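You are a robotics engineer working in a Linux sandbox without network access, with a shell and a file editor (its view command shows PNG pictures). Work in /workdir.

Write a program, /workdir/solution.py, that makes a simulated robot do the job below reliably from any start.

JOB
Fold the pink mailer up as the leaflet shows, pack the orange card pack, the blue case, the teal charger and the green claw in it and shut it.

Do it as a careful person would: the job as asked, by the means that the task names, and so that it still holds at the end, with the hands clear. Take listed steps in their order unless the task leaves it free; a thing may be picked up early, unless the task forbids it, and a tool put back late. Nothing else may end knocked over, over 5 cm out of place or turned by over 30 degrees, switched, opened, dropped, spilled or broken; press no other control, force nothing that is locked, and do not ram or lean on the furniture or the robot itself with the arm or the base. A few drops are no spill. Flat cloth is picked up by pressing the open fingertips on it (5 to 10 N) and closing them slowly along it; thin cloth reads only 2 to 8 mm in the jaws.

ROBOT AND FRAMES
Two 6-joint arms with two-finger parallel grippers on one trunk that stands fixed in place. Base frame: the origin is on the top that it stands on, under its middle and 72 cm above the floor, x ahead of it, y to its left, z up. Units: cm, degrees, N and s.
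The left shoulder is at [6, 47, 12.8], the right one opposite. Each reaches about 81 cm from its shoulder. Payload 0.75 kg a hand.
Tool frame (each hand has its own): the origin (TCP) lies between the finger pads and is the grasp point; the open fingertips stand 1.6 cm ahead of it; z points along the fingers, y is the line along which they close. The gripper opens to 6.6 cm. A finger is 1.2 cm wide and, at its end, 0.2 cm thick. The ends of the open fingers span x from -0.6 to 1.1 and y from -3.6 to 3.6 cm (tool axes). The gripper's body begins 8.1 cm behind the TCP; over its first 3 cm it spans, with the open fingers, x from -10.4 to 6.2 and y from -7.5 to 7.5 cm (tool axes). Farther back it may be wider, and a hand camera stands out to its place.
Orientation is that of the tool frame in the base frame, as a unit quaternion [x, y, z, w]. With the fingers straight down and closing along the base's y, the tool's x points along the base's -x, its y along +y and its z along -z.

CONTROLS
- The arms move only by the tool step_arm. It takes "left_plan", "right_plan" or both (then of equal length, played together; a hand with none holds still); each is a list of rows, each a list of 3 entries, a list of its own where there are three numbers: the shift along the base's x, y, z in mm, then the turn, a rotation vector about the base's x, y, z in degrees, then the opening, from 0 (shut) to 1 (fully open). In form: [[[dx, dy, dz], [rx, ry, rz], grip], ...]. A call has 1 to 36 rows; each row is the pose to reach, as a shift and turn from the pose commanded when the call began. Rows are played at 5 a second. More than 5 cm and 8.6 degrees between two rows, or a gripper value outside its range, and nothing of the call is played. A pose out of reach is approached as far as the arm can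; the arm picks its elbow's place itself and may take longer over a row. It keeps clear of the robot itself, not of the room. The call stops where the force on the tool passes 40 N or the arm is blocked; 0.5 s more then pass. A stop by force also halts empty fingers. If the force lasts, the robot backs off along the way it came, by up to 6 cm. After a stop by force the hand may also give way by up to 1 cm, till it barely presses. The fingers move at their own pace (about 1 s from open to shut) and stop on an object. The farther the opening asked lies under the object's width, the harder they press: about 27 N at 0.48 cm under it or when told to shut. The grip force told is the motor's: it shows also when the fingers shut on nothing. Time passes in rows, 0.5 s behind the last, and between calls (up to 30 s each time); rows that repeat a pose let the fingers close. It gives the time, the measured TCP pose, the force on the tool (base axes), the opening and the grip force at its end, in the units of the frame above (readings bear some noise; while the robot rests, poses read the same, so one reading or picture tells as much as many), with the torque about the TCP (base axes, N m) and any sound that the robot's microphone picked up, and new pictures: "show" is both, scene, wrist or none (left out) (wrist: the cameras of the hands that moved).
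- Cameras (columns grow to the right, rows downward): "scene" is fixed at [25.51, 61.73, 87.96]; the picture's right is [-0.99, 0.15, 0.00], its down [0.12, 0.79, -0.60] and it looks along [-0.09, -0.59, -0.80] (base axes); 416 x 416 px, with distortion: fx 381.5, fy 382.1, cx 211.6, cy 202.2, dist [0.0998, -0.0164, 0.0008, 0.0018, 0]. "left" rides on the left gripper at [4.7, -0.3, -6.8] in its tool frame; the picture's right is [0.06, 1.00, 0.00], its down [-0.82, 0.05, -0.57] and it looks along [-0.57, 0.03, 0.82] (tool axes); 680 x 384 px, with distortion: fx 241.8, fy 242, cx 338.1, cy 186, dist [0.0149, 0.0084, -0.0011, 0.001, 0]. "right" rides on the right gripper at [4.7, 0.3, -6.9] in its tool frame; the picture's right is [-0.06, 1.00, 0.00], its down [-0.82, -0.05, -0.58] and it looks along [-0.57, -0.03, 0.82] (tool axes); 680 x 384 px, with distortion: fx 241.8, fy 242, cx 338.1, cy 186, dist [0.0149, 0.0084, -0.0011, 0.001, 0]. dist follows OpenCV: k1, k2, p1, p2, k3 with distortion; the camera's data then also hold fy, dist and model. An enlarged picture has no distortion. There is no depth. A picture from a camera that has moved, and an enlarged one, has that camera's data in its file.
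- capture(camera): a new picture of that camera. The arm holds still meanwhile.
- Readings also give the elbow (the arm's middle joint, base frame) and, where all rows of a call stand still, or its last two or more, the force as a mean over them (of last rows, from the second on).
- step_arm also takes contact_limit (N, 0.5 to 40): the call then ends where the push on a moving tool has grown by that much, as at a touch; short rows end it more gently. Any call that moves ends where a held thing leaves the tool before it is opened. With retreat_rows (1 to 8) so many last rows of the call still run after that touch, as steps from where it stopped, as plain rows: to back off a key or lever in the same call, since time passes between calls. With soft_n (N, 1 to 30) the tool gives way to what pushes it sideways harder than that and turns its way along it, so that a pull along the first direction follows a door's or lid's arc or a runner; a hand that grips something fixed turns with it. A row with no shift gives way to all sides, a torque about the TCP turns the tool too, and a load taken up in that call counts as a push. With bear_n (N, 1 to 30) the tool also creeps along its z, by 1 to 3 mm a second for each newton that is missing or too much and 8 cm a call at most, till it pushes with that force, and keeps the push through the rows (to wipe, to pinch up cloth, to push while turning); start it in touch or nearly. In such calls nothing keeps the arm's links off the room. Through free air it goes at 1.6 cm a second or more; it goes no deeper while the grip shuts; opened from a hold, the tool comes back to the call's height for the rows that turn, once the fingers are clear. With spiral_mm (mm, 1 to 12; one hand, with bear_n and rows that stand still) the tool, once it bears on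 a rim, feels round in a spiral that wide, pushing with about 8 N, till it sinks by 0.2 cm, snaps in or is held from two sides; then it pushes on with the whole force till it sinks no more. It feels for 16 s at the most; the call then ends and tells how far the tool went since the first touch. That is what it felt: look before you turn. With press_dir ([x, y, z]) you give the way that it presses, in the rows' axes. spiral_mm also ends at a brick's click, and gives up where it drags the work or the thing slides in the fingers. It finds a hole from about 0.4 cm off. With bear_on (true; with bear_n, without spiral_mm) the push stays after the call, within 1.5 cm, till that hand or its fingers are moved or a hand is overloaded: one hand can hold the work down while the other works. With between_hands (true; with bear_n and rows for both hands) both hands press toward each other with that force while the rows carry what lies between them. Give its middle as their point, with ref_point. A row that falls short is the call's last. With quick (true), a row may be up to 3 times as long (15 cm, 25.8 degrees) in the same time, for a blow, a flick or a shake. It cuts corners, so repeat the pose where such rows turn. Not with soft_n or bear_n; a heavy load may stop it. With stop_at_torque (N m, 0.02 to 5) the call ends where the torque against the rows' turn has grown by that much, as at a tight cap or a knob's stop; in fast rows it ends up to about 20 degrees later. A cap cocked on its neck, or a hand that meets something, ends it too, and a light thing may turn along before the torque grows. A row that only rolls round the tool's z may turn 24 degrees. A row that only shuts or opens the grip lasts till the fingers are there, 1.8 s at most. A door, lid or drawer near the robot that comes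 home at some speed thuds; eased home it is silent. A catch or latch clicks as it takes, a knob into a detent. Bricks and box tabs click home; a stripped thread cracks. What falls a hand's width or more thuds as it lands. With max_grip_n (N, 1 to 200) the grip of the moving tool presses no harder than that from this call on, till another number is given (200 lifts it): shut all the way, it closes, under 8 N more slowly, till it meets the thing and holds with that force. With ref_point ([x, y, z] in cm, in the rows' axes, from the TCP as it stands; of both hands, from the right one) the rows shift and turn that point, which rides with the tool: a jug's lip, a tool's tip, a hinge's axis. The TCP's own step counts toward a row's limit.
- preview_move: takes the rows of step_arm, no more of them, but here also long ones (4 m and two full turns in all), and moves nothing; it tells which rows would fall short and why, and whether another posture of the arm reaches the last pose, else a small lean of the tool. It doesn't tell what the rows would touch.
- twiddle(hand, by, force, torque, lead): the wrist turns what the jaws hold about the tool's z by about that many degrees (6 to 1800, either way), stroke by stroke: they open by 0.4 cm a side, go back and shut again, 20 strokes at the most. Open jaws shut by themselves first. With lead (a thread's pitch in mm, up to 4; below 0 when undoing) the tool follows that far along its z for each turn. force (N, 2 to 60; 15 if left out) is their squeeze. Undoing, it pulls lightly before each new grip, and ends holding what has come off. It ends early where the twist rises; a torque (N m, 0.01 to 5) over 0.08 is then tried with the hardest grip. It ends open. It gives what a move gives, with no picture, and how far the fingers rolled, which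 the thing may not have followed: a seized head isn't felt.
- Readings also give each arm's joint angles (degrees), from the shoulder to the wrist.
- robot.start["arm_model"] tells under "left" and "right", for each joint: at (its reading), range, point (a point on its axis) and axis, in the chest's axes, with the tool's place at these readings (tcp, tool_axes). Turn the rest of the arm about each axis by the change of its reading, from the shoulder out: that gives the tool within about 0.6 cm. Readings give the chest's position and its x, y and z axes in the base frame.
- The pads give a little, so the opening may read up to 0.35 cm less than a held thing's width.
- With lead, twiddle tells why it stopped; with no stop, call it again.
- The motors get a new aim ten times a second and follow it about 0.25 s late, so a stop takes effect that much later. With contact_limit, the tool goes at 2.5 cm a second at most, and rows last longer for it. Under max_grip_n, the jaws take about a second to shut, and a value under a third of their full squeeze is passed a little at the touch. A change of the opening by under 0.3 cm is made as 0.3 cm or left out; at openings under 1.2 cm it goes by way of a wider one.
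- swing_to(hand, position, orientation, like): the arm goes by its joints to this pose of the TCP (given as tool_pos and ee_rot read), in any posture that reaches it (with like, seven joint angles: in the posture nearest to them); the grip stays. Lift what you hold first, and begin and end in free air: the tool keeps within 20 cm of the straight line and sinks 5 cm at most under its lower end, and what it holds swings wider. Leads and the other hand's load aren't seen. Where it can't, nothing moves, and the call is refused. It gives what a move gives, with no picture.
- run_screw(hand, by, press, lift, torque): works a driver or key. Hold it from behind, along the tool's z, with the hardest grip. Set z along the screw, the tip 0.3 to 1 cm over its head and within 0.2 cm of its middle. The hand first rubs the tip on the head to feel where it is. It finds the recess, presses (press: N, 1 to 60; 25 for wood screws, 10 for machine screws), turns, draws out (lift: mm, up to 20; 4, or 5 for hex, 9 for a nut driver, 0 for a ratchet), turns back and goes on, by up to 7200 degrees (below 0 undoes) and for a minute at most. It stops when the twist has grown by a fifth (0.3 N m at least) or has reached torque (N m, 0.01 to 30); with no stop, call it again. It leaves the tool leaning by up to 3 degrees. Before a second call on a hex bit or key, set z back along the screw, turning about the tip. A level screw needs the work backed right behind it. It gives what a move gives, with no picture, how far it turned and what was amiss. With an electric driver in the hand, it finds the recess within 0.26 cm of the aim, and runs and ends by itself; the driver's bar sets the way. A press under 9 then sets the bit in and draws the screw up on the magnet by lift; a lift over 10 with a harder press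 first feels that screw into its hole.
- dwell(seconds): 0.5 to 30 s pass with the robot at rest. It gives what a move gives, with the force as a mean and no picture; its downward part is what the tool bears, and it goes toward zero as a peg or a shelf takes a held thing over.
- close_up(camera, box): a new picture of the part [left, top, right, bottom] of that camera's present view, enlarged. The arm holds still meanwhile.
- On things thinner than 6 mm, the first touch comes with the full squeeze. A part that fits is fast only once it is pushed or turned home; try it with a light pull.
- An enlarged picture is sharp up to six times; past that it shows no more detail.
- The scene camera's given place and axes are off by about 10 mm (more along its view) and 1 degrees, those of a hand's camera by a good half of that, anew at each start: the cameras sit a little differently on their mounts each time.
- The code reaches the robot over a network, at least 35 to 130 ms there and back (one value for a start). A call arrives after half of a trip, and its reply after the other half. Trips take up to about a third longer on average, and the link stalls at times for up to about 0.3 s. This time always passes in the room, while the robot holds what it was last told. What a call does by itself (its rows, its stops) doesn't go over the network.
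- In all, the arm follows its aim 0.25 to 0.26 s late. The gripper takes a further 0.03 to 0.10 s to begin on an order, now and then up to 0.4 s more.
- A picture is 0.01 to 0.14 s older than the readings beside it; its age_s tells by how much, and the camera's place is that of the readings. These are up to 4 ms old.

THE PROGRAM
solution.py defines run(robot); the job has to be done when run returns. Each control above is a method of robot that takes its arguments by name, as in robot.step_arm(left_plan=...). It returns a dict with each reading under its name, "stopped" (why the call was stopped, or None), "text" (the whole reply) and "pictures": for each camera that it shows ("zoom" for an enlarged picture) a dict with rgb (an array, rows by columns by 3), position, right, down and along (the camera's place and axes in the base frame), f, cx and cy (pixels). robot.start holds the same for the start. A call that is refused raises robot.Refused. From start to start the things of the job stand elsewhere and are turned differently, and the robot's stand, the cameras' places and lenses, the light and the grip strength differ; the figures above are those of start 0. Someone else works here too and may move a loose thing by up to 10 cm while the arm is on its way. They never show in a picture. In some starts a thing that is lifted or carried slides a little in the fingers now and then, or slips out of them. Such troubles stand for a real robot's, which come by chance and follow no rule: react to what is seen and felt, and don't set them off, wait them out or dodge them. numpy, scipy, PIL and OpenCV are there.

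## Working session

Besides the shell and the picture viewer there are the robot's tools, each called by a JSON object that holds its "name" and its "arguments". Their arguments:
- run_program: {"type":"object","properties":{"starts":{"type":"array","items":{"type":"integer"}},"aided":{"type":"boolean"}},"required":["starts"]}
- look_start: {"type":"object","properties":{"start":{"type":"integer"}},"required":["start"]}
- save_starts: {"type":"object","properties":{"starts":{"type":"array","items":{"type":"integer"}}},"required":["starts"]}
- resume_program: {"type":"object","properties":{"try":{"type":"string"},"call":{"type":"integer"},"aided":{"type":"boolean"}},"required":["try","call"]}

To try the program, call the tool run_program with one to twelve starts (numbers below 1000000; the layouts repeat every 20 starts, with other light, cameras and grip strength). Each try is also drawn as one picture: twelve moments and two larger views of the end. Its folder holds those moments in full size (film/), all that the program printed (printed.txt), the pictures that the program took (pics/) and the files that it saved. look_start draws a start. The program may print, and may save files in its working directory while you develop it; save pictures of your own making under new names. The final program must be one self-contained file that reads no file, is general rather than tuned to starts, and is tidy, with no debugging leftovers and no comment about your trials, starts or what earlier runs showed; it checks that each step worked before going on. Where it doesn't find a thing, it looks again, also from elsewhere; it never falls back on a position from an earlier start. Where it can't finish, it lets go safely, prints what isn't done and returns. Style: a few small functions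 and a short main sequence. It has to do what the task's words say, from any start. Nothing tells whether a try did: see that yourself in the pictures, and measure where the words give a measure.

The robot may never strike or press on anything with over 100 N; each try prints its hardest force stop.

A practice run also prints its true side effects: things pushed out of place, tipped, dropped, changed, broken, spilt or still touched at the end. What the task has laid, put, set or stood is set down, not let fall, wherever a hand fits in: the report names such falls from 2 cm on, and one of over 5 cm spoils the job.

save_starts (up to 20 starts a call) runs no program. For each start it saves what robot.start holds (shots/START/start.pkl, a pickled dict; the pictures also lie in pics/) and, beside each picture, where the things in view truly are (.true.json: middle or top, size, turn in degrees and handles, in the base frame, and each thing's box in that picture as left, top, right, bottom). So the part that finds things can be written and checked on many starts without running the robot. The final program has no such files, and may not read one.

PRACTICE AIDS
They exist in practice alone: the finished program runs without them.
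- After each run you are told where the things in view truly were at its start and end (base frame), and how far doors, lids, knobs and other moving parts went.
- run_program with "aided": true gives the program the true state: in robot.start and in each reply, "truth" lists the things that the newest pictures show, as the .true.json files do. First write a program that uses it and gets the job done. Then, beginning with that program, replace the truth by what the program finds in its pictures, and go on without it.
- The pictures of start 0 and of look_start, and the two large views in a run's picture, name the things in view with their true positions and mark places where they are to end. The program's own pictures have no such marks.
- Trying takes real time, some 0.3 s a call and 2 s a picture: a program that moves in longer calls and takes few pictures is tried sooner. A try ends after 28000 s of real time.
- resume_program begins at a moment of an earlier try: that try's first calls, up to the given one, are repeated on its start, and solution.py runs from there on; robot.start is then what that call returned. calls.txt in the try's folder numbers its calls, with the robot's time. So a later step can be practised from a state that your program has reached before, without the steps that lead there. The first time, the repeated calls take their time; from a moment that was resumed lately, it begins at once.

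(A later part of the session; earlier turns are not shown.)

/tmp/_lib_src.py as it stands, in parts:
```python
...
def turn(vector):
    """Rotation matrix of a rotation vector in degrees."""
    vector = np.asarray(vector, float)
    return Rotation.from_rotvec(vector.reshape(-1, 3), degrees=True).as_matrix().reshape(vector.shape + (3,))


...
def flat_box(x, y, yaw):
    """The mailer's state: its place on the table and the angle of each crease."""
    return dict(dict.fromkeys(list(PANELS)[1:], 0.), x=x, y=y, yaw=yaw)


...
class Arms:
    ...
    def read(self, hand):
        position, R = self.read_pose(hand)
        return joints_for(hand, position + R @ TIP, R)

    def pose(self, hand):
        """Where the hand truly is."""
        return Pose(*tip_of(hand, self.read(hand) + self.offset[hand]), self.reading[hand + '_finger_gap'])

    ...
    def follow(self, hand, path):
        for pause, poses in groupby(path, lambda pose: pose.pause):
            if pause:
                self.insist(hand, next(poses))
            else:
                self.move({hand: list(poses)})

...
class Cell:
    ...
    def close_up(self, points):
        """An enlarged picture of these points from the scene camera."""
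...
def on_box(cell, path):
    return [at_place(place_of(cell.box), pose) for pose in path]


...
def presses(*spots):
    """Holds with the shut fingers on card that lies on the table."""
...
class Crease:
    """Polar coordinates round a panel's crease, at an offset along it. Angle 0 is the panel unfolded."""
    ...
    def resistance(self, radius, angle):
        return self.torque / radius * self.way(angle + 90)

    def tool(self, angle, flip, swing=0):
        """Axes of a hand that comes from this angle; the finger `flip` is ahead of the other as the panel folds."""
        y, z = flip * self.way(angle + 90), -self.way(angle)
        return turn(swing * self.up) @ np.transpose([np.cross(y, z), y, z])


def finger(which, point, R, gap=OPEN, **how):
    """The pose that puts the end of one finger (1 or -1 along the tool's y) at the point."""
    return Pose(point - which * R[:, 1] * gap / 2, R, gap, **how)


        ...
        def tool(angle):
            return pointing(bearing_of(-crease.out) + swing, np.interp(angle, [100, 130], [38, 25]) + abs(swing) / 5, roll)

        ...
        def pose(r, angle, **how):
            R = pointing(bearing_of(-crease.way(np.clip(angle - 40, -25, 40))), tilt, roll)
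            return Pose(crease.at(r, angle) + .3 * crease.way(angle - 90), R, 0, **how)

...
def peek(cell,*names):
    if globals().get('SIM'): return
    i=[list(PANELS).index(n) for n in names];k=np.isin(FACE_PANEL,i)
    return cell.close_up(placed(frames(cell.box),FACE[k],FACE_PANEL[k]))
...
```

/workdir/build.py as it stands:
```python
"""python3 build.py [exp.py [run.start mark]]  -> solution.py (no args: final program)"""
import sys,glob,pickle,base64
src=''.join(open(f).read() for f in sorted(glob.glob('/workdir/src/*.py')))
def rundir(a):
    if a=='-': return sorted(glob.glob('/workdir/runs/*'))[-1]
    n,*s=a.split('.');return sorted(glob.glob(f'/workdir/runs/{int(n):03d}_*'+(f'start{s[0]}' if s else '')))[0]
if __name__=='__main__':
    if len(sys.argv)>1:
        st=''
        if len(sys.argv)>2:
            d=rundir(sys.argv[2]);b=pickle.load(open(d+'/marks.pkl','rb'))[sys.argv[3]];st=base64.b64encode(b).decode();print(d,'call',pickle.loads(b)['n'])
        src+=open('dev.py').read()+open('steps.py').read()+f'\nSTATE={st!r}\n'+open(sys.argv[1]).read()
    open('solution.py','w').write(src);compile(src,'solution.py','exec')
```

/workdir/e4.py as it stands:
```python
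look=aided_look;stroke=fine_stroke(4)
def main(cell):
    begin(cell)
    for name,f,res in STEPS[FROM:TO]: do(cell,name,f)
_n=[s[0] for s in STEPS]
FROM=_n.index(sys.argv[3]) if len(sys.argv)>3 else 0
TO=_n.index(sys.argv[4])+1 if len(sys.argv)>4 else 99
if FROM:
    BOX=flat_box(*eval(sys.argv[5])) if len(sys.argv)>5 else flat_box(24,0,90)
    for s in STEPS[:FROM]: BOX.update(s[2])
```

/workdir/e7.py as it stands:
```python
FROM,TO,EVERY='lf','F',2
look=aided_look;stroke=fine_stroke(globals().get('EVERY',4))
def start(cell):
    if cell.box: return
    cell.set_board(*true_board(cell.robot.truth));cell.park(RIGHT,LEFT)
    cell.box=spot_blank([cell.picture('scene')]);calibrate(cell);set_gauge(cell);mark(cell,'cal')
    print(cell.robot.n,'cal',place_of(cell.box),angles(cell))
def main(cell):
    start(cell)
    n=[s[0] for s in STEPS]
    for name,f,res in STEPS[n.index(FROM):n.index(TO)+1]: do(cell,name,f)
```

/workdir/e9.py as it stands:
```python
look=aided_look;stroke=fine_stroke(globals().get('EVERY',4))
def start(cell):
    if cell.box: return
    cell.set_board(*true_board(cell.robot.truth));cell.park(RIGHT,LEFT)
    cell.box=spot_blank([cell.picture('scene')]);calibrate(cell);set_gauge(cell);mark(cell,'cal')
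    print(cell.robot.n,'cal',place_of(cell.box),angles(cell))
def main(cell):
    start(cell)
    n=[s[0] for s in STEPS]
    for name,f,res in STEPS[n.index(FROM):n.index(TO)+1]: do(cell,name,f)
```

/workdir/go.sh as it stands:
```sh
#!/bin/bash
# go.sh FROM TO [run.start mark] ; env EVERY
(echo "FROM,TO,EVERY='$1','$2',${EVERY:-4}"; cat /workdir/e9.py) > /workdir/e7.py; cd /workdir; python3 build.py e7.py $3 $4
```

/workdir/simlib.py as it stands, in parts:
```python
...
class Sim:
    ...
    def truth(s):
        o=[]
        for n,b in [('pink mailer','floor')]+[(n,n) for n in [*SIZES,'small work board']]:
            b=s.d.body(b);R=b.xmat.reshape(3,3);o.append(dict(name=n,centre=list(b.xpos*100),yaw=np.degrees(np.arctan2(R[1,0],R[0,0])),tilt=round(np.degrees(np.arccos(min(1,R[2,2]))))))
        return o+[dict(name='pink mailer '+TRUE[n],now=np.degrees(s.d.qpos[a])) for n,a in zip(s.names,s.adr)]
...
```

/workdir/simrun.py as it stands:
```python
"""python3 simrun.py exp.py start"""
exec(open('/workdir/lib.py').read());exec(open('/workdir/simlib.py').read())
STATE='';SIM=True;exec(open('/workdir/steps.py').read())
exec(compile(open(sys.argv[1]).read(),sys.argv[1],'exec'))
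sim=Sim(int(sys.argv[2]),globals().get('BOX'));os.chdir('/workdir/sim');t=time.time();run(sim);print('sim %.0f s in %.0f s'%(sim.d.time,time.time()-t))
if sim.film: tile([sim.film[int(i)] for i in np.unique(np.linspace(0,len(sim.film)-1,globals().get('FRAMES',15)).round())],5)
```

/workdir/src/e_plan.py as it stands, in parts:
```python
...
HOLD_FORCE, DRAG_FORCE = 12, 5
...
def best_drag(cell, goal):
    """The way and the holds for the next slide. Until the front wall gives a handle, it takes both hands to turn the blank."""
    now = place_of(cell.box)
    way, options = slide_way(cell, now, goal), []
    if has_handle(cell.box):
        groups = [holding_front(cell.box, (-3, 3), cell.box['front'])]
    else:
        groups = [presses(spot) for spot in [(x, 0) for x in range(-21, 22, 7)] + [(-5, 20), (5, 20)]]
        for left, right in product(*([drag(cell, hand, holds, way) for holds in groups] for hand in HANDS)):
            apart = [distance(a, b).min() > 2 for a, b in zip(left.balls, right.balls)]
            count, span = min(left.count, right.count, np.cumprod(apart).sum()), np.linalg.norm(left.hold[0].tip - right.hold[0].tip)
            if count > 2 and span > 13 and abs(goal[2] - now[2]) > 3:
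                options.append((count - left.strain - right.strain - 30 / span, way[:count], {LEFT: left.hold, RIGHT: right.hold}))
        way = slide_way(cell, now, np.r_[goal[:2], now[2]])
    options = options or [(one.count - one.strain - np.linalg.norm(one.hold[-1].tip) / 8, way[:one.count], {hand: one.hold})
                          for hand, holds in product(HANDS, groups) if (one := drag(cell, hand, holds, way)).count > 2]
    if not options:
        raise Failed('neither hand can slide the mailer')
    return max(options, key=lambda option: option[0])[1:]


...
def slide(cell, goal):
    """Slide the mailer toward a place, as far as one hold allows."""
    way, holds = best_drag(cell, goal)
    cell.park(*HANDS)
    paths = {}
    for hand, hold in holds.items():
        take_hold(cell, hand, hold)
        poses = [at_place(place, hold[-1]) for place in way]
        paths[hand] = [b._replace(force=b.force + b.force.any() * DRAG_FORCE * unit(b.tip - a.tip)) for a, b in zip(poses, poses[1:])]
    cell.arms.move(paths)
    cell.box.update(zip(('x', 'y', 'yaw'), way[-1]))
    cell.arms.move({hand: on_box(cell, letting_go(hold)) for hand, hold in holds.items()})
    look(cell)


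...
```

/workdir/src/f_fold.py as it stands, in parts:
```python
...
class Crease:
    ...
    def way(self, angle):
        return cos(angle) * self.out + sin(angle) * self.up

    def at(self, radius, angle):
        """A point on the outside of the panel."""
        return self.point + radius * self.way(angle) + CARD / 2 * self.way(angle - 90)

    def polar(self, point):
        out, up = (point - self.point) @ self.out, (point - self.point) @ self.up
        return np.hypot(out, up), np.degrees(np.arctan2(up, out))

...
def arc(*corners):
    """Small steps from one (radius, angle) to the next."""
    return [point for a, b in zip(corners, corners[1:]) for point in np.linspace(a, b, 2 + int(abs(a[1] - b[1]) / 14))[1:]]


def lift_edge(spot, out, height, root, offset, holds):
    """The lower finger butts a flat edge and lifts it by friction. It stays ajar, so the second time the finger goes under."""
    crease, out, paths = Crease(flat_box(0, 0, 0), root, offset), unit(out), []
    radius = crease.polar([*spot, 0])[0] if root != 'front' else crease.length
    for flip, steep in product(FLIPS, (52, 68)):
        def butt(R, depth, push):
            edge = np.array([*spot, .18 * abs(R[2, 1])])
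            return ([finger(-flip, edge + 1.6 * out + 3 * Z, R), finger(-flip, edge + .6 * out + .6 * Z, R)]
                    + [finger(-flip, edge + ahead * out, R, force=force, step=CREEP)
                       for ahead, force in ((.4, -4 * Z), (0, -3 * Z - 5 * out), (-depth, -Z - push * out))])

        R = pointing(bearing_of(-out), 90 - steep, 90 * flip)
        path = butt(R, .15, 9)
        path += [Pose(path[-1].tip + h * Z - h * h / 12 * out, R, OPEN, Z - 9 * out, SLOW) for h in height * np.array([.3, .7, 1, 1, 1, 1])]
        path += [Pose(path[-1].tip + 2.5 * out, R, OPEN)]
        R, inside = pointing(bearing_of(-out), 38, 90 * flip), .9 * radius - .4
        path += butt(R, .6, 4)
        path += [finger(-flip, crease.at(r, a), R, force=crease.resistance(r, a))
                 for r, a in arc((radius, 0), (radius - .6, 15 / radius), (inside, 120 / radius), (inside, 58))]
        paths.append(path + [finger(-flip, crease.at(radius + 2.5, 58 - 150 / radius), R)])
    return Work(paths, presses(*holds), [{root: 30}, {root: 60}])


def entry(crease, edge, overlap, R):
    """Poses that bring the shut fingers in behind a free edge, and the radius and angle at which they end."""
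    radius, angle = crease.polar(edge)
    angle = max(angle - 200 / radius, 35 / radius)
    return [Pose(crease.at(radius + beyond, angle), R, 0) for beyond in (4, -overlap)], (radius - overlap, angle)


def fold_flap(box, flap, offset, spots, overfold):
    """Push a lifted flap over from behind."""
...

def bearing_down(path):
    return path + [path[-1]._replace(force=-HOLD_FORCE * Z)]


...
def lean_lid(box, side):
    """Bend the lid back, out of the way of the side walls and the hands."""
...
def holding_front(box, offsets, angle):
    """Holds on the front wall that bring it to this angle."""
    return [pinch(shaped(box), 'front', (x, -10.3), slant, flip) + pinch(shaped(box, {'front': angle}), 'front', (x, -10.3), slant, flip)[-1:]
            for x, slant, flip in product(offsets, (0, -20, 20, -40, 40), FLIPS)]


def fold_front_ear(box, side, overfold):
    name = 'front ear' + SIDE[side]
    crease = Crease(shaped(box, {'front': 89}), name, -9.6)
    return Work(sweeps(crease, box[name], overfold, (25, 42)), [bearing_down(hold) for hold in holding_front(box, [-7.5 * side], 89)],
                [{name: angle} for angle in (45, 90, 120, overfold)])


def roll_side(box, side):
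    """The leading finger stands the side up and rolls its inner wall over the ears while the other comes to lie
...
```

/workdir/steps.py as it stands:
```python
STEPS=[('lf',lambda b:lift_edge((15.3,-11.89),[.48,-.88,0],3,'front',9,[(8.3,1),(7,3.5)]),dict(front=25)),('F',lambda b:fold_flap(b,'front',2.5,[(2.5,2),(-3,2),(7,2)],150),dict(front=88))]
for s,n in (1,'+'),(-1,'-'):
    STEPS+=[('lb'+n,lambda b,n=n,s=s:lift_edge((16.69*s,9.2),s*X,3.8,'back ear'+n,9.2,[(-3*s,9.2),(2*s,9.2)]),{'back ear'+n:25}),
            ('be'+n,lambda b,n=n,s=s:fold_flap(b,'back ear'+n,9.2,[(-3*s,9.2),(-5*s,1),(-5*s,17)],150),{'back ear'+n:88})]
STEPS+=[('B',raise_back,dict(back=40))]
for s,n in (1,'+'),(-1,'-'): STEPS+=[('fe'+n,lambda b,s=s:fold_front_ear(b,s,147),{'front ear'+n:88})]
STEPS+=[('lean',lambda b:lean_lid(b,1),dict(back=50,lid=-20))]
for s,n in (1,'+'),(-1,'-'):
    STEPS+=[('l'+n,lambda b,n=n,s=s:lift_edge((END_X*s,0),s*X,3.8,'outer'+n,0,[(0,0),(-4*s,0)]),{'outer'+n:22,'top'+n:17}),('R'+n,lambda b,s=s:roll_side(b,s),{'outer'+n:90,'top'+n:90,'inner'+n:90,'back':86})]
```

```bash
cd /workdir; python3 sh.py - lrt | cut -c1-200
```

```text
77 lf l  |l 14.7 -9.9 2.0 e 0.2 -0.1 -0.2 F -1 -5 13 g6.5|r 7.3 3.8 0.3 e 0.1 0.2 -0.0 F 9 -4 17 g0.0  M24.5 -6.1 106
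78 lf l  |l 14.4 -9.3 2.1 e 0.1 0.1 -0.1 F 2 -11 6 g6.6|r 7.3 3.8 0.3 e -0.0 0.3 -0.0 F 5 -2 20 g0.0  M24.4 -6.2 106
79 lf l  |l 13.5 -7.8 4.8 e -0.6 1.4 0.6 F 1 0 -8 g6.6|r 7.3 3.7 0.3 e -0.0 0.3 -0.0 F 7 -4 19 g0.0  M24.3 -6.3 106
80 lf l  |l 13.4 -7.5 5.7 e -0.6 1.4 0.6 F 0 1 -8 g6.6|r 7.3 3.7 0.3 e -0.0 0.3 -0.0 F 6 -4 18 g0.0  M24.3 -6.3 106
81 lf l  |l 13.4 -7.5 5.8 e -0.6 1.4 0.6 F -1 -0 -7 g6.6|r 7.3 3.7 0.3 e -0.0 0.3 -0.0 F 7 -4 19 g0.0  M24.3 -6.3 106
82 lf l  |l 15.2 -11.2 5.2 e -0.0 -0.1 0.1 F 9 9 0 g6.6|r 7.4 3.7 0.3 e -0.0 0.3 -0.0 F 5 -4 17 g0.0  M24.3 -6.3 106
83 lf l  |l 14.8 -10.1 2.0 e 0.2 -0.0 -0.1 F 3 -2 10 g6.5|r 7.4 3.7 0.3 e -0.0 0.3 -0.0 F 5 -2 18 g0.0  M24.3 -6.3 106
84 lf l  |l 14.4 -9.4 2.0 e 0.2 -0.2 -0.1 F 5 -7 8 g6.6|r 7.3 3.8 0.3 e -0.0 0.4 -0.0 F 5 -2 19 g0.0  M24.3 -6.3 106
85 lf l  |l 7.9 -9.9 3.6 e -0.2 -0.0 0.6 F 1 0 -7 g6.6|r 7.3 3.8 0.3 e -0.0 0.4 -0.0 F 8 -4 22 g0.0  M24.3 -6.3 106
86 lf l  |l 8.0 -8.6 5.2 e -0.1 0.4 0.4 F -8 -4 -5 g6.6|r 7.3 3.8 0.3 e -0.0 0.4 -0.0 F 7 -4 22 g0.0  M24.3 -6.3 106
87 lf l  |l 8.0 -6.8 6.9 e -0.2 0.6 0.4 F -13 -7 -3 g6.6|r 7.3 3.8 0.3 e -0.0 0.4 -0.0 F 7 -3 22 g0.0  M24.3 -6.3 106
88 lf l  |l 8.0 -11.9 7.0 e -0.1 -0.1 0.0 F 12 9 -0 g6.6|r 7.3 3.8 0.3 e -0.0 0.4 -0.0 F 7 -4 21 g0.0  M24.3 -6.3 106
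99 F l  |l 2.4 -11.0 2.2 e -0.3 0.3 0.6 F -10 -7 -5 g0.0|r -2.7 2.3 0.3 e 0.0 0.1 -0.1 F 5 -2 20 g0.0  M24.3 -6.3 106
100 F l  |l 2.5 -9.4 4.1 e -0.2 0.7 0.4 F -13 -7 -6 g0.0|r -2.7 2.3 0.3 e 0.0 0.1 -0.1 F 5 -4 20 g0.0  M24.3 -6.3 106
101 F l  |l 2.6 -7.2 5.1 e -0.2 0.9 0.2 F -12 -9 -4 g0.0|r -2.7 2.3 0.3 e 0.0 0.1 -0.1 F 5 -4 19 g0.0  M24.3 -6.3 106
102 F l  |l 2.8 -4.8 4.9 e 0.0 0.9 -0.2 F -11 -6 -4 g0.0|r -2.7 2.3 0.3 e 0.0 0.1 -0.1 F 4 -3 19 g0.0  M24.3 -6.3 106
103 F l  |l 2.8 -2.9 3.8 e 0.1 0.6 -0.4 F 11 3 2 g0.0|r -2.7 2.3 0.3 e 0.0 0.1 -0.1 F 5 -5 19 g0.0  M24.3 -6.3 106
104 F l  |l 3.2 -1.7 2.0 e 0.4 0.5 -0.8 F -2 -1 4 g0.0|r -2.7 2.3 0.3 e 0.0 0.1 -0.1 F 3 -3 19 g0.0  M24.3 -6.3 106
105 F l  |l 3.2 -1.8 2.0 e 0.4 0.5 -0.8 F 7 2 1 g0.0|r -2.7 2.3 0.3 e 0.0 0.1 -0.1 F 3 -3 18 g0.0  M24.3 -6.3 106
106 F l  |l 3.1 -1.8 2.0 e 0.4 0.4 -0.8 F 5 1 2 g0.0|r -2.7 2.3 0.3 e 0.0 0.1 -0.1 F 4 -2 19 g0.0  M24.3 -6.3 106
107 F l  |l 3.1 -1.8 2.0 e 0.4 0.4 -0.8 F 5 2 1 g0.0|r -2.7 2.3 0.3 e 0.0 0.1 -0.1 F 3 -3 18 g0.0  M24.3 -6.3 106
108 F l  |l 3.1 -1.8 2.0 e 0.4 0.4 -0.8 F 2 1 2 g0.0|r -2.7 2.3 0.3 e 0.0 0.1 -0.1 F 2 -2 18 g0.0  M24.3 -6.3 106
109 F l  |l 3.1 -1.9 2.0 e 0.3 0.4 -0.8 F 4 2 1 g0.0|r -2.7 2.3 0.3 e 0.0 0.1 -0.1 F 3 -3 18 g0.0  M24.3 -6.3 106
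110 F l  |l 3.1 -1.9 2.0 e 0.4 0.4 -0.8 F 2 0 1 g0.0|r -2.7 2.3 0.3 e 0.0 0.1 -0.1 F 2 -2 18 g0.0  M24.3 -6.3 106
111 F l  |l 3.1 -1.9 2.0 e 0.4 0.4 -0.8 F 2 0 1 g0.0|r -2.7 2.3 0.3 e 0.0 0.1 -0.1 F 2 -2 18 g0.0  M24.3 -6.3 106
112 F l  |l 3.1 -1.9 2.0 e 0.4 0.3 -0.8 F 3 1 1 g0.0|r -2.7 2.3 0.3 e 0.0 0.1 -0.1 F 3 -3 19 g0.0  M24.3 -6.3 106
113 F l  |l 2.8 -4.1 4.6 e 0.0 -0.0 0.1 F -0 1 -6 g0.0|r -2.7 2.3 0.3 e 0.0 0.1 -0.1 F 2 -4 18 g0.0  M24.3 -6.3 106
114 F l  |l 2.7 -11.8 7.6 e -0.0 -0.1 0.2 F 11 8 1 g0.0|r -2.7 2.3 0.3 e 0.0 0.1 -0.1 F 2 -3 18 g0.0  M24.3 -6.3 106
```

```bash
cd /workdir && cat > e8.py <<'E'
look=aided_look
def main(cell):
    w,flip=cell.w
    c=Crease(flat_box(0,0,0),'front',2.5);out=c.out
    peek(cell,'front')
    def ang(): return cell.robot.truth['pink mailer front wall']['now']
    for elev,push in TRIALS:
        R=c.tool(elev,flip);corner=.18*abs(R[2,1])*Z;edge=c.edge+corner
        P=[finger(-flip,edge+1.6*out+3*Z,R),finger(-flip,edge+.7*out+.6*Z,R)]+[finger(-flip,edge+a*out,R,force=f,step=CREEP) for a,f in((.5,-4*Z),(0,-3*Z-5*out),(-.15,-1*Z-push*out))]
        cell.arms.follow(w,on_box(cell,P));Rb=turn(cell.box['yaw']*Z);p0=cell.arms.pose(w).tip@Rb;o=f'{elev} {push}:'
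        if push==TRIALS[0][1]: cell.robot.close_up(camera=w,box=[140,80,540,306]);peek(cell,'front')
        def note():
            p=cell.arms.pose(w).tip@Rb-p0;return ' (%.2f %.2f|%.2f)'%(p[1],p[2],6.3*sin(ang()))
        for A in (2,4,6,8),(10,12),(14,16),(18,20),(22,24):
            cell.arms.follow(w,on_box(cell,[finger(-flip,c.at(6.15,a)+corner,R,force=c.resistance(6,a)*min(1,a/14)-push*c.way(a),step=.25) for a in A]));o+=note()
            if ang()<3: break
        cell.arms.follow(w,on_box(cell,[finger(-flip,c.at(6.15,A[-1])+corner+.5*Z,R),finger(-flip,c.at(8,24),R)]));print(o,ang(),cell.robot.truth['pink mailer']['centre'])
        if ang()>.9: break
TRIALS=[(50,9),(50,10.5),(50,12),(50,14),(50,16)]
E
python3 build.py e8.py 24.10 held
```

```text
/workdir/runs/024_start10 call 76
```

{"name": "resume_program", "arguments": {"try": "024_start10", "call": 76, "aided": true}}

```text
start 10: the program ran to its end; ended at 150 s after 10 calls; force stops 0; side effects: odds mailer is still touched; picture: runs/028_start10/film.png
truly, at the start (base frame, cm): pink mailer middle [20.0, -2.3, 0.2], turned 107.0 degrees; orange card pack middle [7.5, 32.5, 1.6], turned 94.0 degrees; pink mailer inside top [19.6, -2.4, 0.3], turned 107.0 degrees; blue case middle [16.1, 32.9, 1.6], turned 84.0 degrees; teal charger middle [30.9, 32.7, 1.7], turned 170.0 degrees; green claw middle [23.5, 32.0, 2.4], turned 98.0 degrees; small work board middle [19.0, 32.5, 0.3], turned 90.0 degrees; pink mailer left inner wall middle [26.0, -22.3, 0.2], turned to 0.0 degrees (shut 90.0, open 0.0); pink mailer left wall top middle [25.0, -19.0, 0.2], turned to 0.0 degrees (shut 90.0, open 0.0); pink mailer right inner wall middle [13.9, 17.7, 0.2], turned to 0.0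 degrees (shut 90.0, open 0.0); pink mailer left outer wall middle [24.0, -15.7, 0.2], turned to 0.0 degrees (shut 90.0, open 0.0); pink mailer right front ear middle [25.3, 13.4, 0.2], turned to -0.0 degrees (shut 90.0, open 0.0); pink mailer left front ear middle [33.1, -12.4, 0.2], turned to -0.0 degrees (shut 90.0, open 0.0); pink mailer right wall top middle [14.9, 14.4, 0.2], turned to 0.0 degrees (shut 90.0, open 0.0); pink mailer left back ear middle [14.6, -18.0, 0.2], turned to 0.0 degrees (shut 90.0, open 0.0); pink mailer right outer wall middle [15.9, 11.1, 0.2], turned to 0.0 degrees (shut 90.0, open 0.0)
truly, at the end (base frame, cm): pink mailer middle [24.0, -1.9, 0.2], turned 107.0 degrees; orange card pack middle [7.5, 32.5, 1.6], turned 94.0 degrees; pink mailer inside top [23.6, -2.1, 0.3], turned 107.0 degrees; blue case middle [16.1, 32.9, 1.6], turned 84.0 degrees; teal charger middle [30.9, 32.7, 1.7], turned 170.0 degrees; green claw middle [23.5, 32.0, 2.4], turned 98.0 degrees; pink mailer back wall middle [14.6, -4.9, 0.2], turned to 0.0 degrees (shut 90.0, open 0.0); pink mailer front wall middle [33.3, 1.0, 0.3], turned to 2.9 degrees (shut 90.0, open 0.0); pink mailer right outer wall middle [19.8, 11.4, 0.2], turned to 0.1 degrees (shut 90.0, open 0.0); pink mailer right back ear middle [10.7, 8.0, 0.2], turned to 0.0 degrees (shut 90.0, open 0.0); pink mailer right front ear middle [29.2, 13.8, 0.3], turned to 0.0 degrees (shut 90.0, open 0.0); pink mailer right wall top middle [18.8, 14.7, 0.2], turned to 0.0 degrees (shut 90.0, open 0.0); pink mailer left outer wall middle [28.2, -15.3, 0.2], turned to 0.0 degrees (shut 90.0, open 0.0); pink mailer lid middle [5.4, -7.8, 0.2], turned to -0.0 degrees (shut 90.0, open 0.0); pink mailer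 left front ear middle [37.3, -11.9, 0.3], turned to 0.0 degrees (shut 90.0, open 0.0); pink mailer left back ear middle [18.8, -17.7, 0.2], turned to 0.0 degrees (shut 90.0, open 0.0)
truly, parts that move: pink mailer left inner wall turns from 90 (shut) to 0 (open) degrees: 0 at the start, 0 to 0 on the way, 0 at the end; pink mailer left wall top turns from 90 (shut) to 0 (open) degrees: 0 at the start, 0 to 0 on the way, 0 at the end; pink mailer right inner wall turns from 90 (shut) to 0 (open) degrees: 0 at the start, 0 to 0 on the way, 0 at the end; pink mailer left outer wall turns from 90 (shut) to 0 (open) degrees: 0 at the start, 0 to 0 on the way, 0 at the end; pink mailer right front ear turns from 90 (shut) to 0 (open) degrees: -0 at the start, -0 to -0 on the way, 0 at the end; pink mailer left front ear turns from 90 (shut) to 0 (open) degrees: -0 at the start, -0 to -0 on the way, 0 at the end; pink mailer right wall top turns from 90 (shut) to 0 (open) degrees: 0 at the start, 0 to 0 on the way, 0 at the end; pink mailer left back ear turns from 90 (shut) to 0 (open) degrees: 0 at the start, 0 to 0 on the way, 0 at the end
50 9: (0.17 0.91|0.77) (0.29 1.22|1.07) (0.36 1.54|1.39) (0.46 1.79|1.63) (0.61 2.25|2.11) 2.9 [24.0, -1.9, 0.2]
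```

```bash
cd /workdir; ls runs/028*/pics
```

```text
097_zoom.json
097_zoom.png
099_zoom.json
099_zoom.png
100_zoom.json
100_zoom.png
```

View /workdir/runs/028_start10/pics/099_zoom.png

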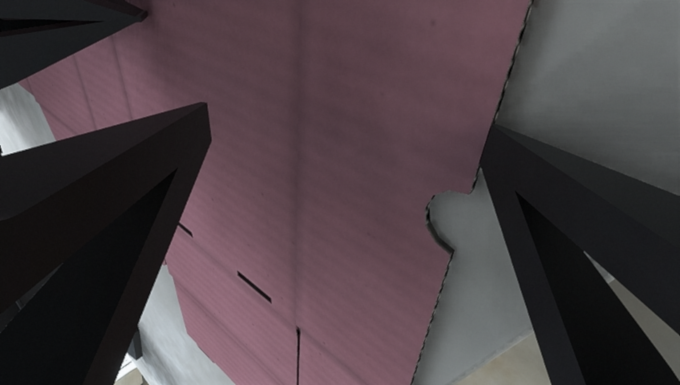

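```bash
cd /workdir
python3 - <<'E'
p='/workdir/src/f_fold.py';s=open(p).read()
a=s.index('def lift_edge');b=s.index('def entry')
s=s[:a]+'''def lift_edge(box, flap, root, offset, spots, push=11):
    """The lower finger butts the flat flap and lifts it by friction. It stays ajar, so the second time the finger goes under."""
    flat, paths = flat_box(0, 0, 0), []
    near, far = Crease(flat, flap, offset), Crease(flat, root, offset)
    out, radius = near.out, far.polar(near.edge)[0]
    for flip, steep in product(FLIPS, (50, 60)):
        R = near.tool(steep, flip)
        corner = .18 * cos(steep) * Z

        def butt(depth, force):
            return ([finger(-flip, near.edge + 1.6 * out + 3 * Z, R), finger(-flip, near.edge + .7 * out + .7 * Z, R)]
                    + [finger(-flip, near.edge + corner + ahead * out, R, force=-down * Z - inward * out, step=CREEP)
                       for ahead, down, inward in ((.5, 4, 0), (0, 3, 5), (-depth, 1, force), (-depth, 1, force), (-depth, 1, force))])

        path = butt(.15, push)
        path += [finger(-flip, near.at(near.length - .15, a) + corner, R, step=.25,
                        force=near.resistance(6, a) * min(1, a / 14) - push * near.way(a)) for a in (4, 14, 28, 28, 28)]
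        path += [finger(-flip, near.at(near.length + 1, 28), R)] + butt(.8, 5)
        inside = .9 * radius - .6
        path += [finger(-flip, far.at(r, a) + corner, R, force=far.resistance(r, a))
                 for r, a in arc((radius - .8, 0), (inside, 100 / radius), (inside, 58))]
        paths.append(path + [finger(-flip, far.at(radius + 2.5, 58 - 150 / radius), R)])
    return Work(paths, presses(*spots), [{flap: 30}, {root: 30}, {root: 60}])


'''+s[b:]
open(p,'w').write(s)
E
cat > steps.py <<'E'
STEPS=[('lf',lambda b:lift_edge(b,'front','front',2.5,[(2.5,-1),(2.5,2)],12),dict(front=25)),('F',lambda b:fold_flap(b,'front',2.5,[(2.5,2),(-3,2),(7,2)],150),dict(front=88))]
for s,n in (1,'+'),(-1,'-'):
    STEPS+=[('lb'+n,lambda b,n=n,s=s:lift_edge(b,'back ear'+n,'back ear'+n,9.2,[(-3*s,9.2),(2*s,9.2)],9),{'back ear'+n:25}),
            ('be'+n,lambda b,n=n,s=s:fold_flap(b,'back ear'+n,9.2,[(-3*s,9.2),(-5*s,1),(-5*s,17)],150),{'back ear'+n:88})]
STEPS+=[('B',raise_back,dict(back=40))]
for s,n in (1,'+'),(-1,'-'): STEPS+=[('fe'+n,lambda b,s=s:fold_front_ear(b,s,147),{'front ear'+n:88})]
STEPS+=[('lean',lambda b:lean_lid(b,1),dict(back=50,lid=-20))]
for s,n in (1,'+'),(-1,'-'):
    STEPS+=[('l'+n,lambda b,n=n,s=s:lift_edge(b,'inner'+n,'outer'+n,0,[(0,0),(-4*s,0)]),{'outer'+n:22,'top'+n:17}),('R'+n,lambda b,s=s:roll_side(b,s),{'outer'+n:90,'top'+n:90,'inner'+n:90,'back':86})]
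E
EVERY=5 ./go.sh lf B 22.10 cal
```

```text
/workdir/runs/022_start10 call 63
```

{"name": "resume_program", "arguments": {"try": "022_start10", "call": 63, "aided": true}}

```text
start 10: the program ran to its end; ended at 491 s after 180 calls; force stops 0; side effects: none; picture: runs/029_start10/film.png
truly, at the start (base frame, cm): pink mailer middle [20.0, -2.3, 0.2], turned 107.0 degrees; orange card pack middle [7.5, 32.5, 1.6], turned 94.0 degrees; pink mailer inside top [19.6, -2.4, 0.3], turned 107.0 degrees; blue case middle [16.1, 32.9, 1.6], turned 84.0 degrees; teal charger middle [30.9, 32.7, 1.7], turned 170.0 degrees; green claw middle [23.5, 32.0, 2.4], turned 98.0 degrees; small work board middle [19.0, 32.5, 0.3], turned 90.0 degrees; pink mailer left inner wall middle [26.0, -22.3, 0.2], turned to 0.0 degrees (shut 90.0, open 0.0); pink mailer left wall top middle [25.0, -19.0, 0.2], turned to 0.0 degrees (shut 90.0, open 0.0); pink mailer right inner wall middle [13.9, 17.7, 0.2], turned to 0.0 degrees (shut 90.0, open 0.0); pink mailer left outer wall middle [24.0, -15.7, 0.2], turned to 0.0 degrees (shut 90.0, open 0.0); pink mailer right front ear middle [25.3, 13.4, 0.2], turned to -0.0 degrees (shut 90.0, open 0.0); pink mailer left front ear middle [33.1, -12.4, 0.2], turned to -0.0 degrees (shut 90.0, open 0.0); pink mailer right wall top middle [14.9, 14.4, 0.2], turned to 0.0 degrees (shut 90.0, open 0.0); pink mailer left back ear middle [14.6, -18.0, 0.2], turned to 0.0 degrees (shut 90.0, open 0.0); pink mailer right outer wall middle [15.9, 11.1, 0.2], turned to 0.0 degrees (shut 90.0, open 0.0)
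truly, at the end (base frame, cm): pink mailer middle [25.8, 3.8, 0.2], turned -153.0 degrees; orange card pack middle [7.5, 32.5, 1.6], turned 94.0 degrees; pink mailer inside top [26.0, 3.5, 0.3], turned -153.0 degrees; blue case middle [16.1, 32.9, 1.6], turned 84.0 degrees; teal charger middle [30.9, 32.7, 1.7], turned 170.0 degrees; green claw middle [23.5, 32.0, 2.4], turned 98.0 degrees; pink mailer right lid wing middle [23.1, -17.0, 7.6], turned to 0.1 degrees (shut 90.0, open 0.0); pink mailer right back ear middle [19.9, -7.6, 4.3], turned to 89.0 degrees (shut 90.0, open 0.0); pink mailer lid middle [33.7, -11.4, 7.5], turned to -0.0 degrees (shut 90.0, open 0.0); pink mailer front wall middle [22.7, 9.9, 3.3], turned to 86.2 degrees (shut 90.0, open 0.0); pink mailer tuck flap middle [37.2, -18.1, 12.8], turned to -0.0 degrees (shut 90.0, open 0.0); pink mailer back wall middle [30.1, -4.4, 2.0], turned to 35.0 degrees (shut 90.0, open 0.0); pink mailer left front ear middle [34.1, 16.9, 3.1], turned to -17.9 degrees (shut 90.0, open 0.0); pink mailer right front ear middle [10.4, 4.6, 3.1], turned to -17.9 degrees (shut 90.0, open 0.0); pink mailer right outer wall middle [13.4, -2.6, 0.2], turned to 0.1 degrees (shut 90.0, open 0.0); pink mailer right wall top middle [10.3, -4.2, 0.2], turned to -0.1 degrees (shut 90.0, open 0.0)
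truly, parts that move: pink mailer left inner wall turns from 90 (shut) to 0 (open) degrees: 0 at the start, 0 to 0.2 on the way, 0.1 at the end; pink mailer left wall top turns from 90 (shut) to 0 (open) degrees: 0 at the start, -0.2 to 0 on the way, -0.1 at the end; pink mailer right inner wall turns from 90 (shut) to 0 (open) degrees: 0 at the start, 0 to 0.2 on the way, 0.1 at the end; pink mailer left outer wall turns from 90 (shut) to 0 (open) degrees: 0 at the start, 0 to 0.4 on the way, 0.3 at the end; pink mailer right front ear turns from 90 (shut) to 0 (open) degrees: -0 at the start, -41.9 to -0 on the way, -17.9 at the end; pink mailer left front ear turns from 90 (shut) to 0 (open) degrees: -0 at the start, -41.9 to -0 on the way, -17.9 at the end; pink mailer right wall top turns from 90 (shut) to 0 (open) degrees: 0 at the start, -0.2 to 0 on the way, -0.1 at the end; pink mailer left back ear turns from 90 (shut) to 0 (open) degrees: 0 at the start, 0 to 151.9 on the way, 89.7 at the end
92 lf > front:23 x:22 y:-4 yaw:117
114 F > front:88 front ear+:-18 front ear-:-18 x:22 y:-4 yaw:117
140 lb+ > front:88 front ear+:-18 back ear+:23 front ear-:-18 x:29 y:-16 yaw:117
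162 be+ > front:88 front ear+:-18 back ear+:89 front ear-:-18 x:29 y:-17 yaw:119
188 lb- > front:87 front ear+:-18 back ear+:89 front ear-:-18 back ear-:22 x:28 y:-6 yaw:119
210 be- > front:86 front ear+:-18 back ear+:89 front ear-:-18 back ear-:90 x:28 y:-6 yaw:119
243 B > front:86 back:35 front ear+:-18 back ear+:89 front ear-:-18 back ear-:90 x:26 y:4 yaw:207
```

```bash
cd /workdir; python3 sh.py - lrt | grep -v ' be[+-] [lr] ' | cut -c1-200
```

```text
80 lf l  |l 2.9 -10.2 2.2 e 0.2 0.1 -0.1 F -4 -14 5 g6.6|r 2.8 2.2 0.3 e 0.1 0.2 -0.1 F 5 -2 21 g0.0  M22.1 -4.2 116
81 lf l  |l 3.0 -9.8 4.6 e 0.5 0.1 -0.6 F -8 -16 -0 g6.6|r 3.0 2.2 0.3 e 0.2 0.4 -0.1 F 4 -0 20 g0.0 fr21 M21.9 -4.3 117
82 lf l  |l 2.6 -11.3 2.1 e 0.1 -0.1 -0.1 F 5 2 9 g6.5|r 3.0 2.2 0.3 e 0.2 0.4 -0.1 F 4 -0 20 g0.0 fr4 M21.9 -4.3 117
83 lf l  |l 2.5 -9.7 3.1 e -0.0 -0.1 0.1 F -6 -3 -10 g6.6|r 3.0 2.2 0.3 e 0.2 0.4 -0.1 F 3 2 21 g0.0 fr15 M21.9 -4.3 117
84 lf l  |l 2.6 -7.4 6.6 e -0.0 -0.2 0.0 F -20 -9 -5 g6.6|r 3.0 2.2 0.3 e 0.2 0.4 -0.1 F 4 0 19 g0.0 fr54 M21.9 -4.3 117
85 lf l  |l 2.5 -11.8 7.2 e -0.1 -0.1 0.1 F 16 6 -1 g6.6|r 3.0 2.2 0.3 e 0.2 0.4 -0.1 F 2 1 19 g0.0 fr23 M21.9 -4.3 117
97 F l  |l 2.7 -9.2 4.4 e -0.0 0.1 -0.1 F -13 -8 -8 g0.0|r -2.6 2.2 0.3 e 0.1 0.2 -0.1 F 3 -2 19 g0.0 fr69 M21.8 -4.3 117
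98 F l  |l 2.6 -3.5 4.2 e -0.1 0.1 0.0 F 12 -2 2 g0.0|r -2.6 2.2 0.3 e 0.1 0.2 -0.1 F 4 -3 18 g0.0 fr128 M21.8 -4.3 117
99 F l  |l 2.7 -2.8 3.3 e -0.0 -0.4 0.5 F 5 -4 11 g0.0|r -2.7 2.2 0.3 e 0.1 0.2 -0.1 F 3 -2 17 g0.0 fr142 fe+-14 fe--14 M21.8 -4.3 117
100 F l  |l 2.7 -2.7 3.2 e -0.0 -0.3 0.5 F -5 -6 13 g0.0|r -2.7 2.2 0.3 e 0.1 0.2 -0.1 F 3 -2 17 g0.0 fr143 fe+-17 fe--17 M21.8 -4.3 117
101 F l  |l 2.7 -2.6 3.1 e 0.0 -0.2 0.3 F -3 -7 13 g0.0|r -2.6 2.3 0.3 e 0.1 0.2 -0.1 F 3 -1 17 g0.0 fr145 fe+-22 fe--22 M21.8 -4.3 117
102 F l  |l 2.8 -2.5 3.0 e 0.0 -0.1 0.2 F -7 -6 13 g0.0|r -2.6 2.3 0.3 e 0.1 0.2 -0.1 F 3 -2 18 g0.0 fr146 fe+-27 fe--27 M21.8 -4.3 117
103 F l  |l 2.8 -2.5 2.9 e 0.1 -0.1 0.1 F -13 -9 15 g0.0|r -2.6 2.3 0.3 e 0.1 0.2 -0.1 F 3 -2 16 g0.0 fr147 fe+-28 fe--28 M21.8 -4.3 117
104 F l  |l 2.8 -2.5 2.9 e 0.1 -0.1 0.1 F -13 -10 14 g0.0|r -2.6 2.3 0.3 e 0.1 0.3 -0.1 F 2 -1 18 g0.0 fr148 fe+-31 fe--31 M21.8 -4.3 117
105 F l  |l 2.9 -2.4 2.8 e 0.2 -0.0 0.0 F -5 -7 12 g0.0|r -2.6 2.3 0.3 e 0.1 0.3 -0.1 F 2 -2 17 g0.0 fr149 fe+-34 fe--34 M21.8 -4.3 117
106 F l  |l 2.9 -2.4 2.8 e 0.2 0.0 -0.0 F -10 -6 14 g0.0|r -2.6 2.3 0.3 e 0.1 0.3 -0.1 F 3 -2 18 g0.0 fr150 fe+-38 fe--38 M21.8 -4.3 117
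107 F l  |l 3.0 -2.3 2.7 e 0.3 0.0 -0.1 F -8 -6 13 g0.0|r -2.6 2.3 0.3 e 0.1 0.3 -0.1 F 2 -2 17 g0.0 fr151 fe+-42 fe--42 M21.8 -4.3 117
108 F l  |l 2.7 -12.1 7.6 e -0.1 -0.1 0.2 F 3 3 -5 g0.0|r -2.6 2.3 0.3 e 0.1 0.3 -0.1 F 2 -1 17 g0.0 fr88 fe+-18 fe--18 M21.8 -4.3 117
130 lb+ l  |l 14.0 9.3 1.8 e -0.1 0.0 0.0 F 22 -4 3 g6.6|r -2.9 9.2 0.4 e -0.4 -0.1 0.0 F -3 -4 24 g0.0  M28.6 -16.4 117
131 lb+ l  |l 13.1 9.4 5.2 e -0.5 0.2 0.6 F 18 -4 5 g6.6|r -2.9 9.2 0.4 e -0.5 -0.1 0.0 F -3 -3 23 g0.0 be+34 M28.6 -16.5 117
132 lb+ l  |l 15.0 9.1 1.7 e 0.1 -0.1 -0.1 F -0 2 11 g6.5|r -2.9 9.2 0.4 e -0.5 -0.1 0.0 F -1 -4 23 g0.0 be+12 M28.6 -16.5 117
133 lb+ l  |l 13.2 9.2 2.8 e -0.2 -0.0 0.3 F 1 -0 -8 g6.6|r -2.9 9.2 0.4 e -0.5 -0.1 0.0 F -3 -4 23 g0.0 be+20 M28.6 -16.5 117
134 lb+ l  |l 15.5 9.3 6.6 e -0.1 0.1 0.1 F -14 6 -2 g6.6|r -2.9 9.2 0.4 e -0.5 -0.1 0.0 F -3 -2 22 g0.0 be+23 M28.6 -16.5 117
178 lb- r  |l 3.3 9.4 0.2 e 0.3 0.1 -0.2 F -2 0 18 g0.0|r -14.0 9.0 2.3 e 0.1 0.0 0.1 F -12 -5 6 g6.6 be+89 M28.3 -6.3 119
179 lb- r  |l 3.3 9.5 0.2 e 0.4 0.1 -0.2 F -4 1 18 g0.0|r -13.4 9.2 5.0 e 0.1 0.2 -0.1 F -10 -3 -1 g6.6 be+89 be-25 M28.3 -6.2 119
180 lb- r  |l 3.3 9.5 0.2 e 0.4 0.2 -0.2 F -6 1 17 g0.0|r -14.9 9.1 2.3 e -0.1 0.0 0.0 F -2 3 12 g6.5 be+89 be-7 M28.3 -6.2 119
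181 lb- r  |l 3.3 9.5 0.2 e 0.4 0.1 -0.2 F -2 0 16 g0.0|r -13.1 9.2 3.0 e 0.1 0.1 0.0 F 0 2 -10 g6.5 be+89 be-15 M28.3 -6.2 119
182 lb- r  |l 3.3 9.5 0.2 e 0.4 0.1 -0.2 F -2 1 17 g0.0|r -15.3 9.1 6.9 e 0.1 0.1 -0.1 F 2 6 -4 g6.5 be+89 be-22 M28.3 -6.2 119
226 B r  |l -5.9 -1.4 0.2 e 0.0 -0.1 -0.2 F 1 7 16 g0.0|r 10.6 8.4 4.2 e 0.0 -0.1 -0.1 F -0 1 -9 g0.2 fr86 ba14 be+91 fe--18 be-90 M25.9 3.7 208
227 B r  |l -5.9 -1.4 0.2 e 0.0 -0.2 -0.2 F 1 7 17 g0.0|r 10.7 3.6 4.0 e 0.1 0.1 0.1 F 12 17 -1 g0.2 fr86 ba75 be+90 fe--18 be-90 M25.9 3.7 208
228 B r  |l -5.9 -1.4 0.2 e 0.0 -0.2 -0.2 F 1 7 16 g0.0|r 10.7 3.6 4.0 e 0.1 0.1 0.1 F 12 17 1 g0.2 fr86 ba75 be+90 fe--18 be-90 M25.9 3.7 208
229 B r  |l -5.9 -1.4 0.2 e -0.0 -0.2 -0.2 F 1 6 18 g0.0|r 10.6 3.6 4.0 e 0.0 0.1 0.1 F 11 16 0 g0.2 fr86 ba75 be+90 fe--18 be-90 M25.9 3.7 208
230 B r  |l -6.0 -1.3 0.2 e -0.0 -0.2 -0.2 F 0 5 17 g0.0|r 10.6 3.7 4.0 e 0.1 0.1 0.1 F 11 15 1 g0.2 fr86 ba75 be+90 fe--18 be-90 M25.8 3.8 208
231 B r  |l -5.9 -1.4 0.2 e -0.0 -0.2 -0.2 F -0 6 17 g0.0|r 10.6 3.9 3.9 e 0.1 0.1 0.1 F 10 15 0 g0.2 fr86 ba75 be+90 fe--18 be-90 M25.8 3.8 207
232 B r  |l -5.9 -1.4 0.2 e -0.0 -0.2 -0.2 F 1 6 18 g0.0|r 10.6 3.9 3.9 e 0.1 0.0 0.1 F 9 14 2 g0.2 fr86 ba75 be+90 fe--18 be-90 M25.8 3.8 207
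233 B r  |l -5.9 -1.4 0.2 e -0.0 -0.2 -0.2 F -0 5 17 g0.0|r 10.6 3.8 3.9 e 0.1 0.0 0.1 F 9 14 1 g0.2 fr86 ba75 be+90 fe--18 be-90 M25.8 3.8 207
234 B r  |l -5.9 -1.4 0.2 e -0.0 -0.2 -0.2 F -0 5 16 g0.0|r 10.6 3.8 3.9 e 0.1 0.0 0.1 F 9 13 2 g0.2 fr86 ba75 be+90 fe--18 be-90 M25.8 3.8 207
235 B r  |l -5.9 -1.4 0.2 e -0.0 -0.2 -0.2 F 0 5 17 g0.0|r 10.6 3.8 3.9 e 0.1 0.0 0.1 F 7 12 1 g0.2 fr86 ba75 be+90 fe--18 be-90 M25.8 3.8 207
236 B r  |l -5.9 -1.4 0.2 e -0.0 -0.2 -0.2 F -1 4 17 g0.0|r 10.6 3.8 3.9 e 0.1 0.0 0.1 F 7 11 2 g0.2 fr86 ba75 be+90 fe--18 be-90 M25.8 3.8 207
237 B r  |l -6.0 -1.4 0.2 e -0.0 -0.2 -0.2 F 0 5 16 g0.0|r 10.3 7.0 10.7 e -0.1 0.1 -0.0 F 1 0 -8 g4.0 fr86 ba35 be+89 fe--18 be-90 M25.8 3.8 207
```

```bash
cd /workdir && python3 - <<'E'
p='/workdir/src/e_plan.py';s=open(p).read()
s=s.replace("groups = [holding_front(cell.box, (-3, 3), cell.box['front'])]","groups = [[bearing_down(hold, 5) for hold in holding_front(cell.box, (-3, 3), cell.box['front'] + 3)]]")
s=s.replace("b.force + b.force.any() * DRAG_FORCE","b.force + (not hold[0].gap) * DRAG_FORCE")
open(p,'w').write(s)
p='/workdir/src/f_fold.py';s=open(p).read()
s=s.replace('''def bearing_down(path):
    return path + [path[-1]._replace(force=-HOLD_FORCE * Z)]''','''def bearing_down(path, force=HOLD_FORCE):
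    return path + [path[-1]._replace(force=-force * Z)]''')
open(p,'w').write(s)
E
python3 simrun.py e4.py 10 fe+ R- "(25.8,3.8,207)" 2>&1 | tail -50
```

```text
   plan [  28.  -14. -243.] left [0] hold [-7.5  -6.72] [ 0.    0.02 -1.  ] 0.5s
   plan [  28.07  -14.05 -242.34] left [0] hold [-7.5  -6.72] [ 0.    0.02 -1.  ] 0.4s
33 fe+ > front:88 back:34 front ear+:92 back ear+:88 back ear-:88 x:28 y:-14 yaw:-243
   plan [  27.92  -14.24 -242.56] right [2] hold [ 7.5  -6.72] [-0.34  0.02 -0.94] 0.5s
55 fe- > front:88 back:34 front ear+:62 back ear+:88 front ear-:86 back ear-:88 x:28 y:-14 yaw:-243
   plan [  27.66  -13.95 -243.1 ] left [14] hold [-10.5    3.11] [ 0.    0.64 -0.77] 1.0s
68 lean > front:88 back:44 lid:-24 front ear+:62 back ear+:88 front ear-:86 back ear-:88 x:27 y:-14 yaw:-238
   plan [  27.03  -13.57 -237.61] left [1] hold [0. 0.] [-0.15 -0.09 -0.98] 0.6s
82 l+ > front:83 back:44 lid:-24 outer+:23 inner+:-12 front ear+:69 back ear+:88 front ear-:86 back ear-:88 x:27 y:-14 yaw:-238
   plan [  26.    -6.  -287.7] left [3] hold [-10.5    3.11] [ 0.    0.26 -0.97] 0.6s
   plan [  28.     -6.   -285.52] left [3] hold [-10.5    3.11] [ 0.    0.26 -0.97] 0.6s
   plan [  28.     -6.   -285.39] left [3] hold [-10.5    3.11] [ 0.    0.26 -0.97] 0.6s
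   plan [  28.     -6.   -285.46] left [3] hold [-10.5    3.11] [ 0.    0.26 -0.97] 0.5s
   plan [  28.     -6.   -285.53] left [3] hold [-10.5    3.11] [ 0.    0.26 -0.97] 0.5s
   plan [  28.    -6.  -285.6] left [3] hold [-10.5    3.11] [ 0.    0.26 -0.97] 0.6s
   plan [  28.     -6.   -285.65] left [3] hold [-10.5    3.11] [ 0.    0.26 -0.97] 0.6s
   plan [  28.     -6.   -285.71] left [3] hold [-10.5    3.11] [ 0.    0.26 -0.97] 0.5s
perform:906 < do:1186 < main:4 < run:1155 Failed('the mailer does not slide to where it is needed')
sim 350 s in 32 s
```

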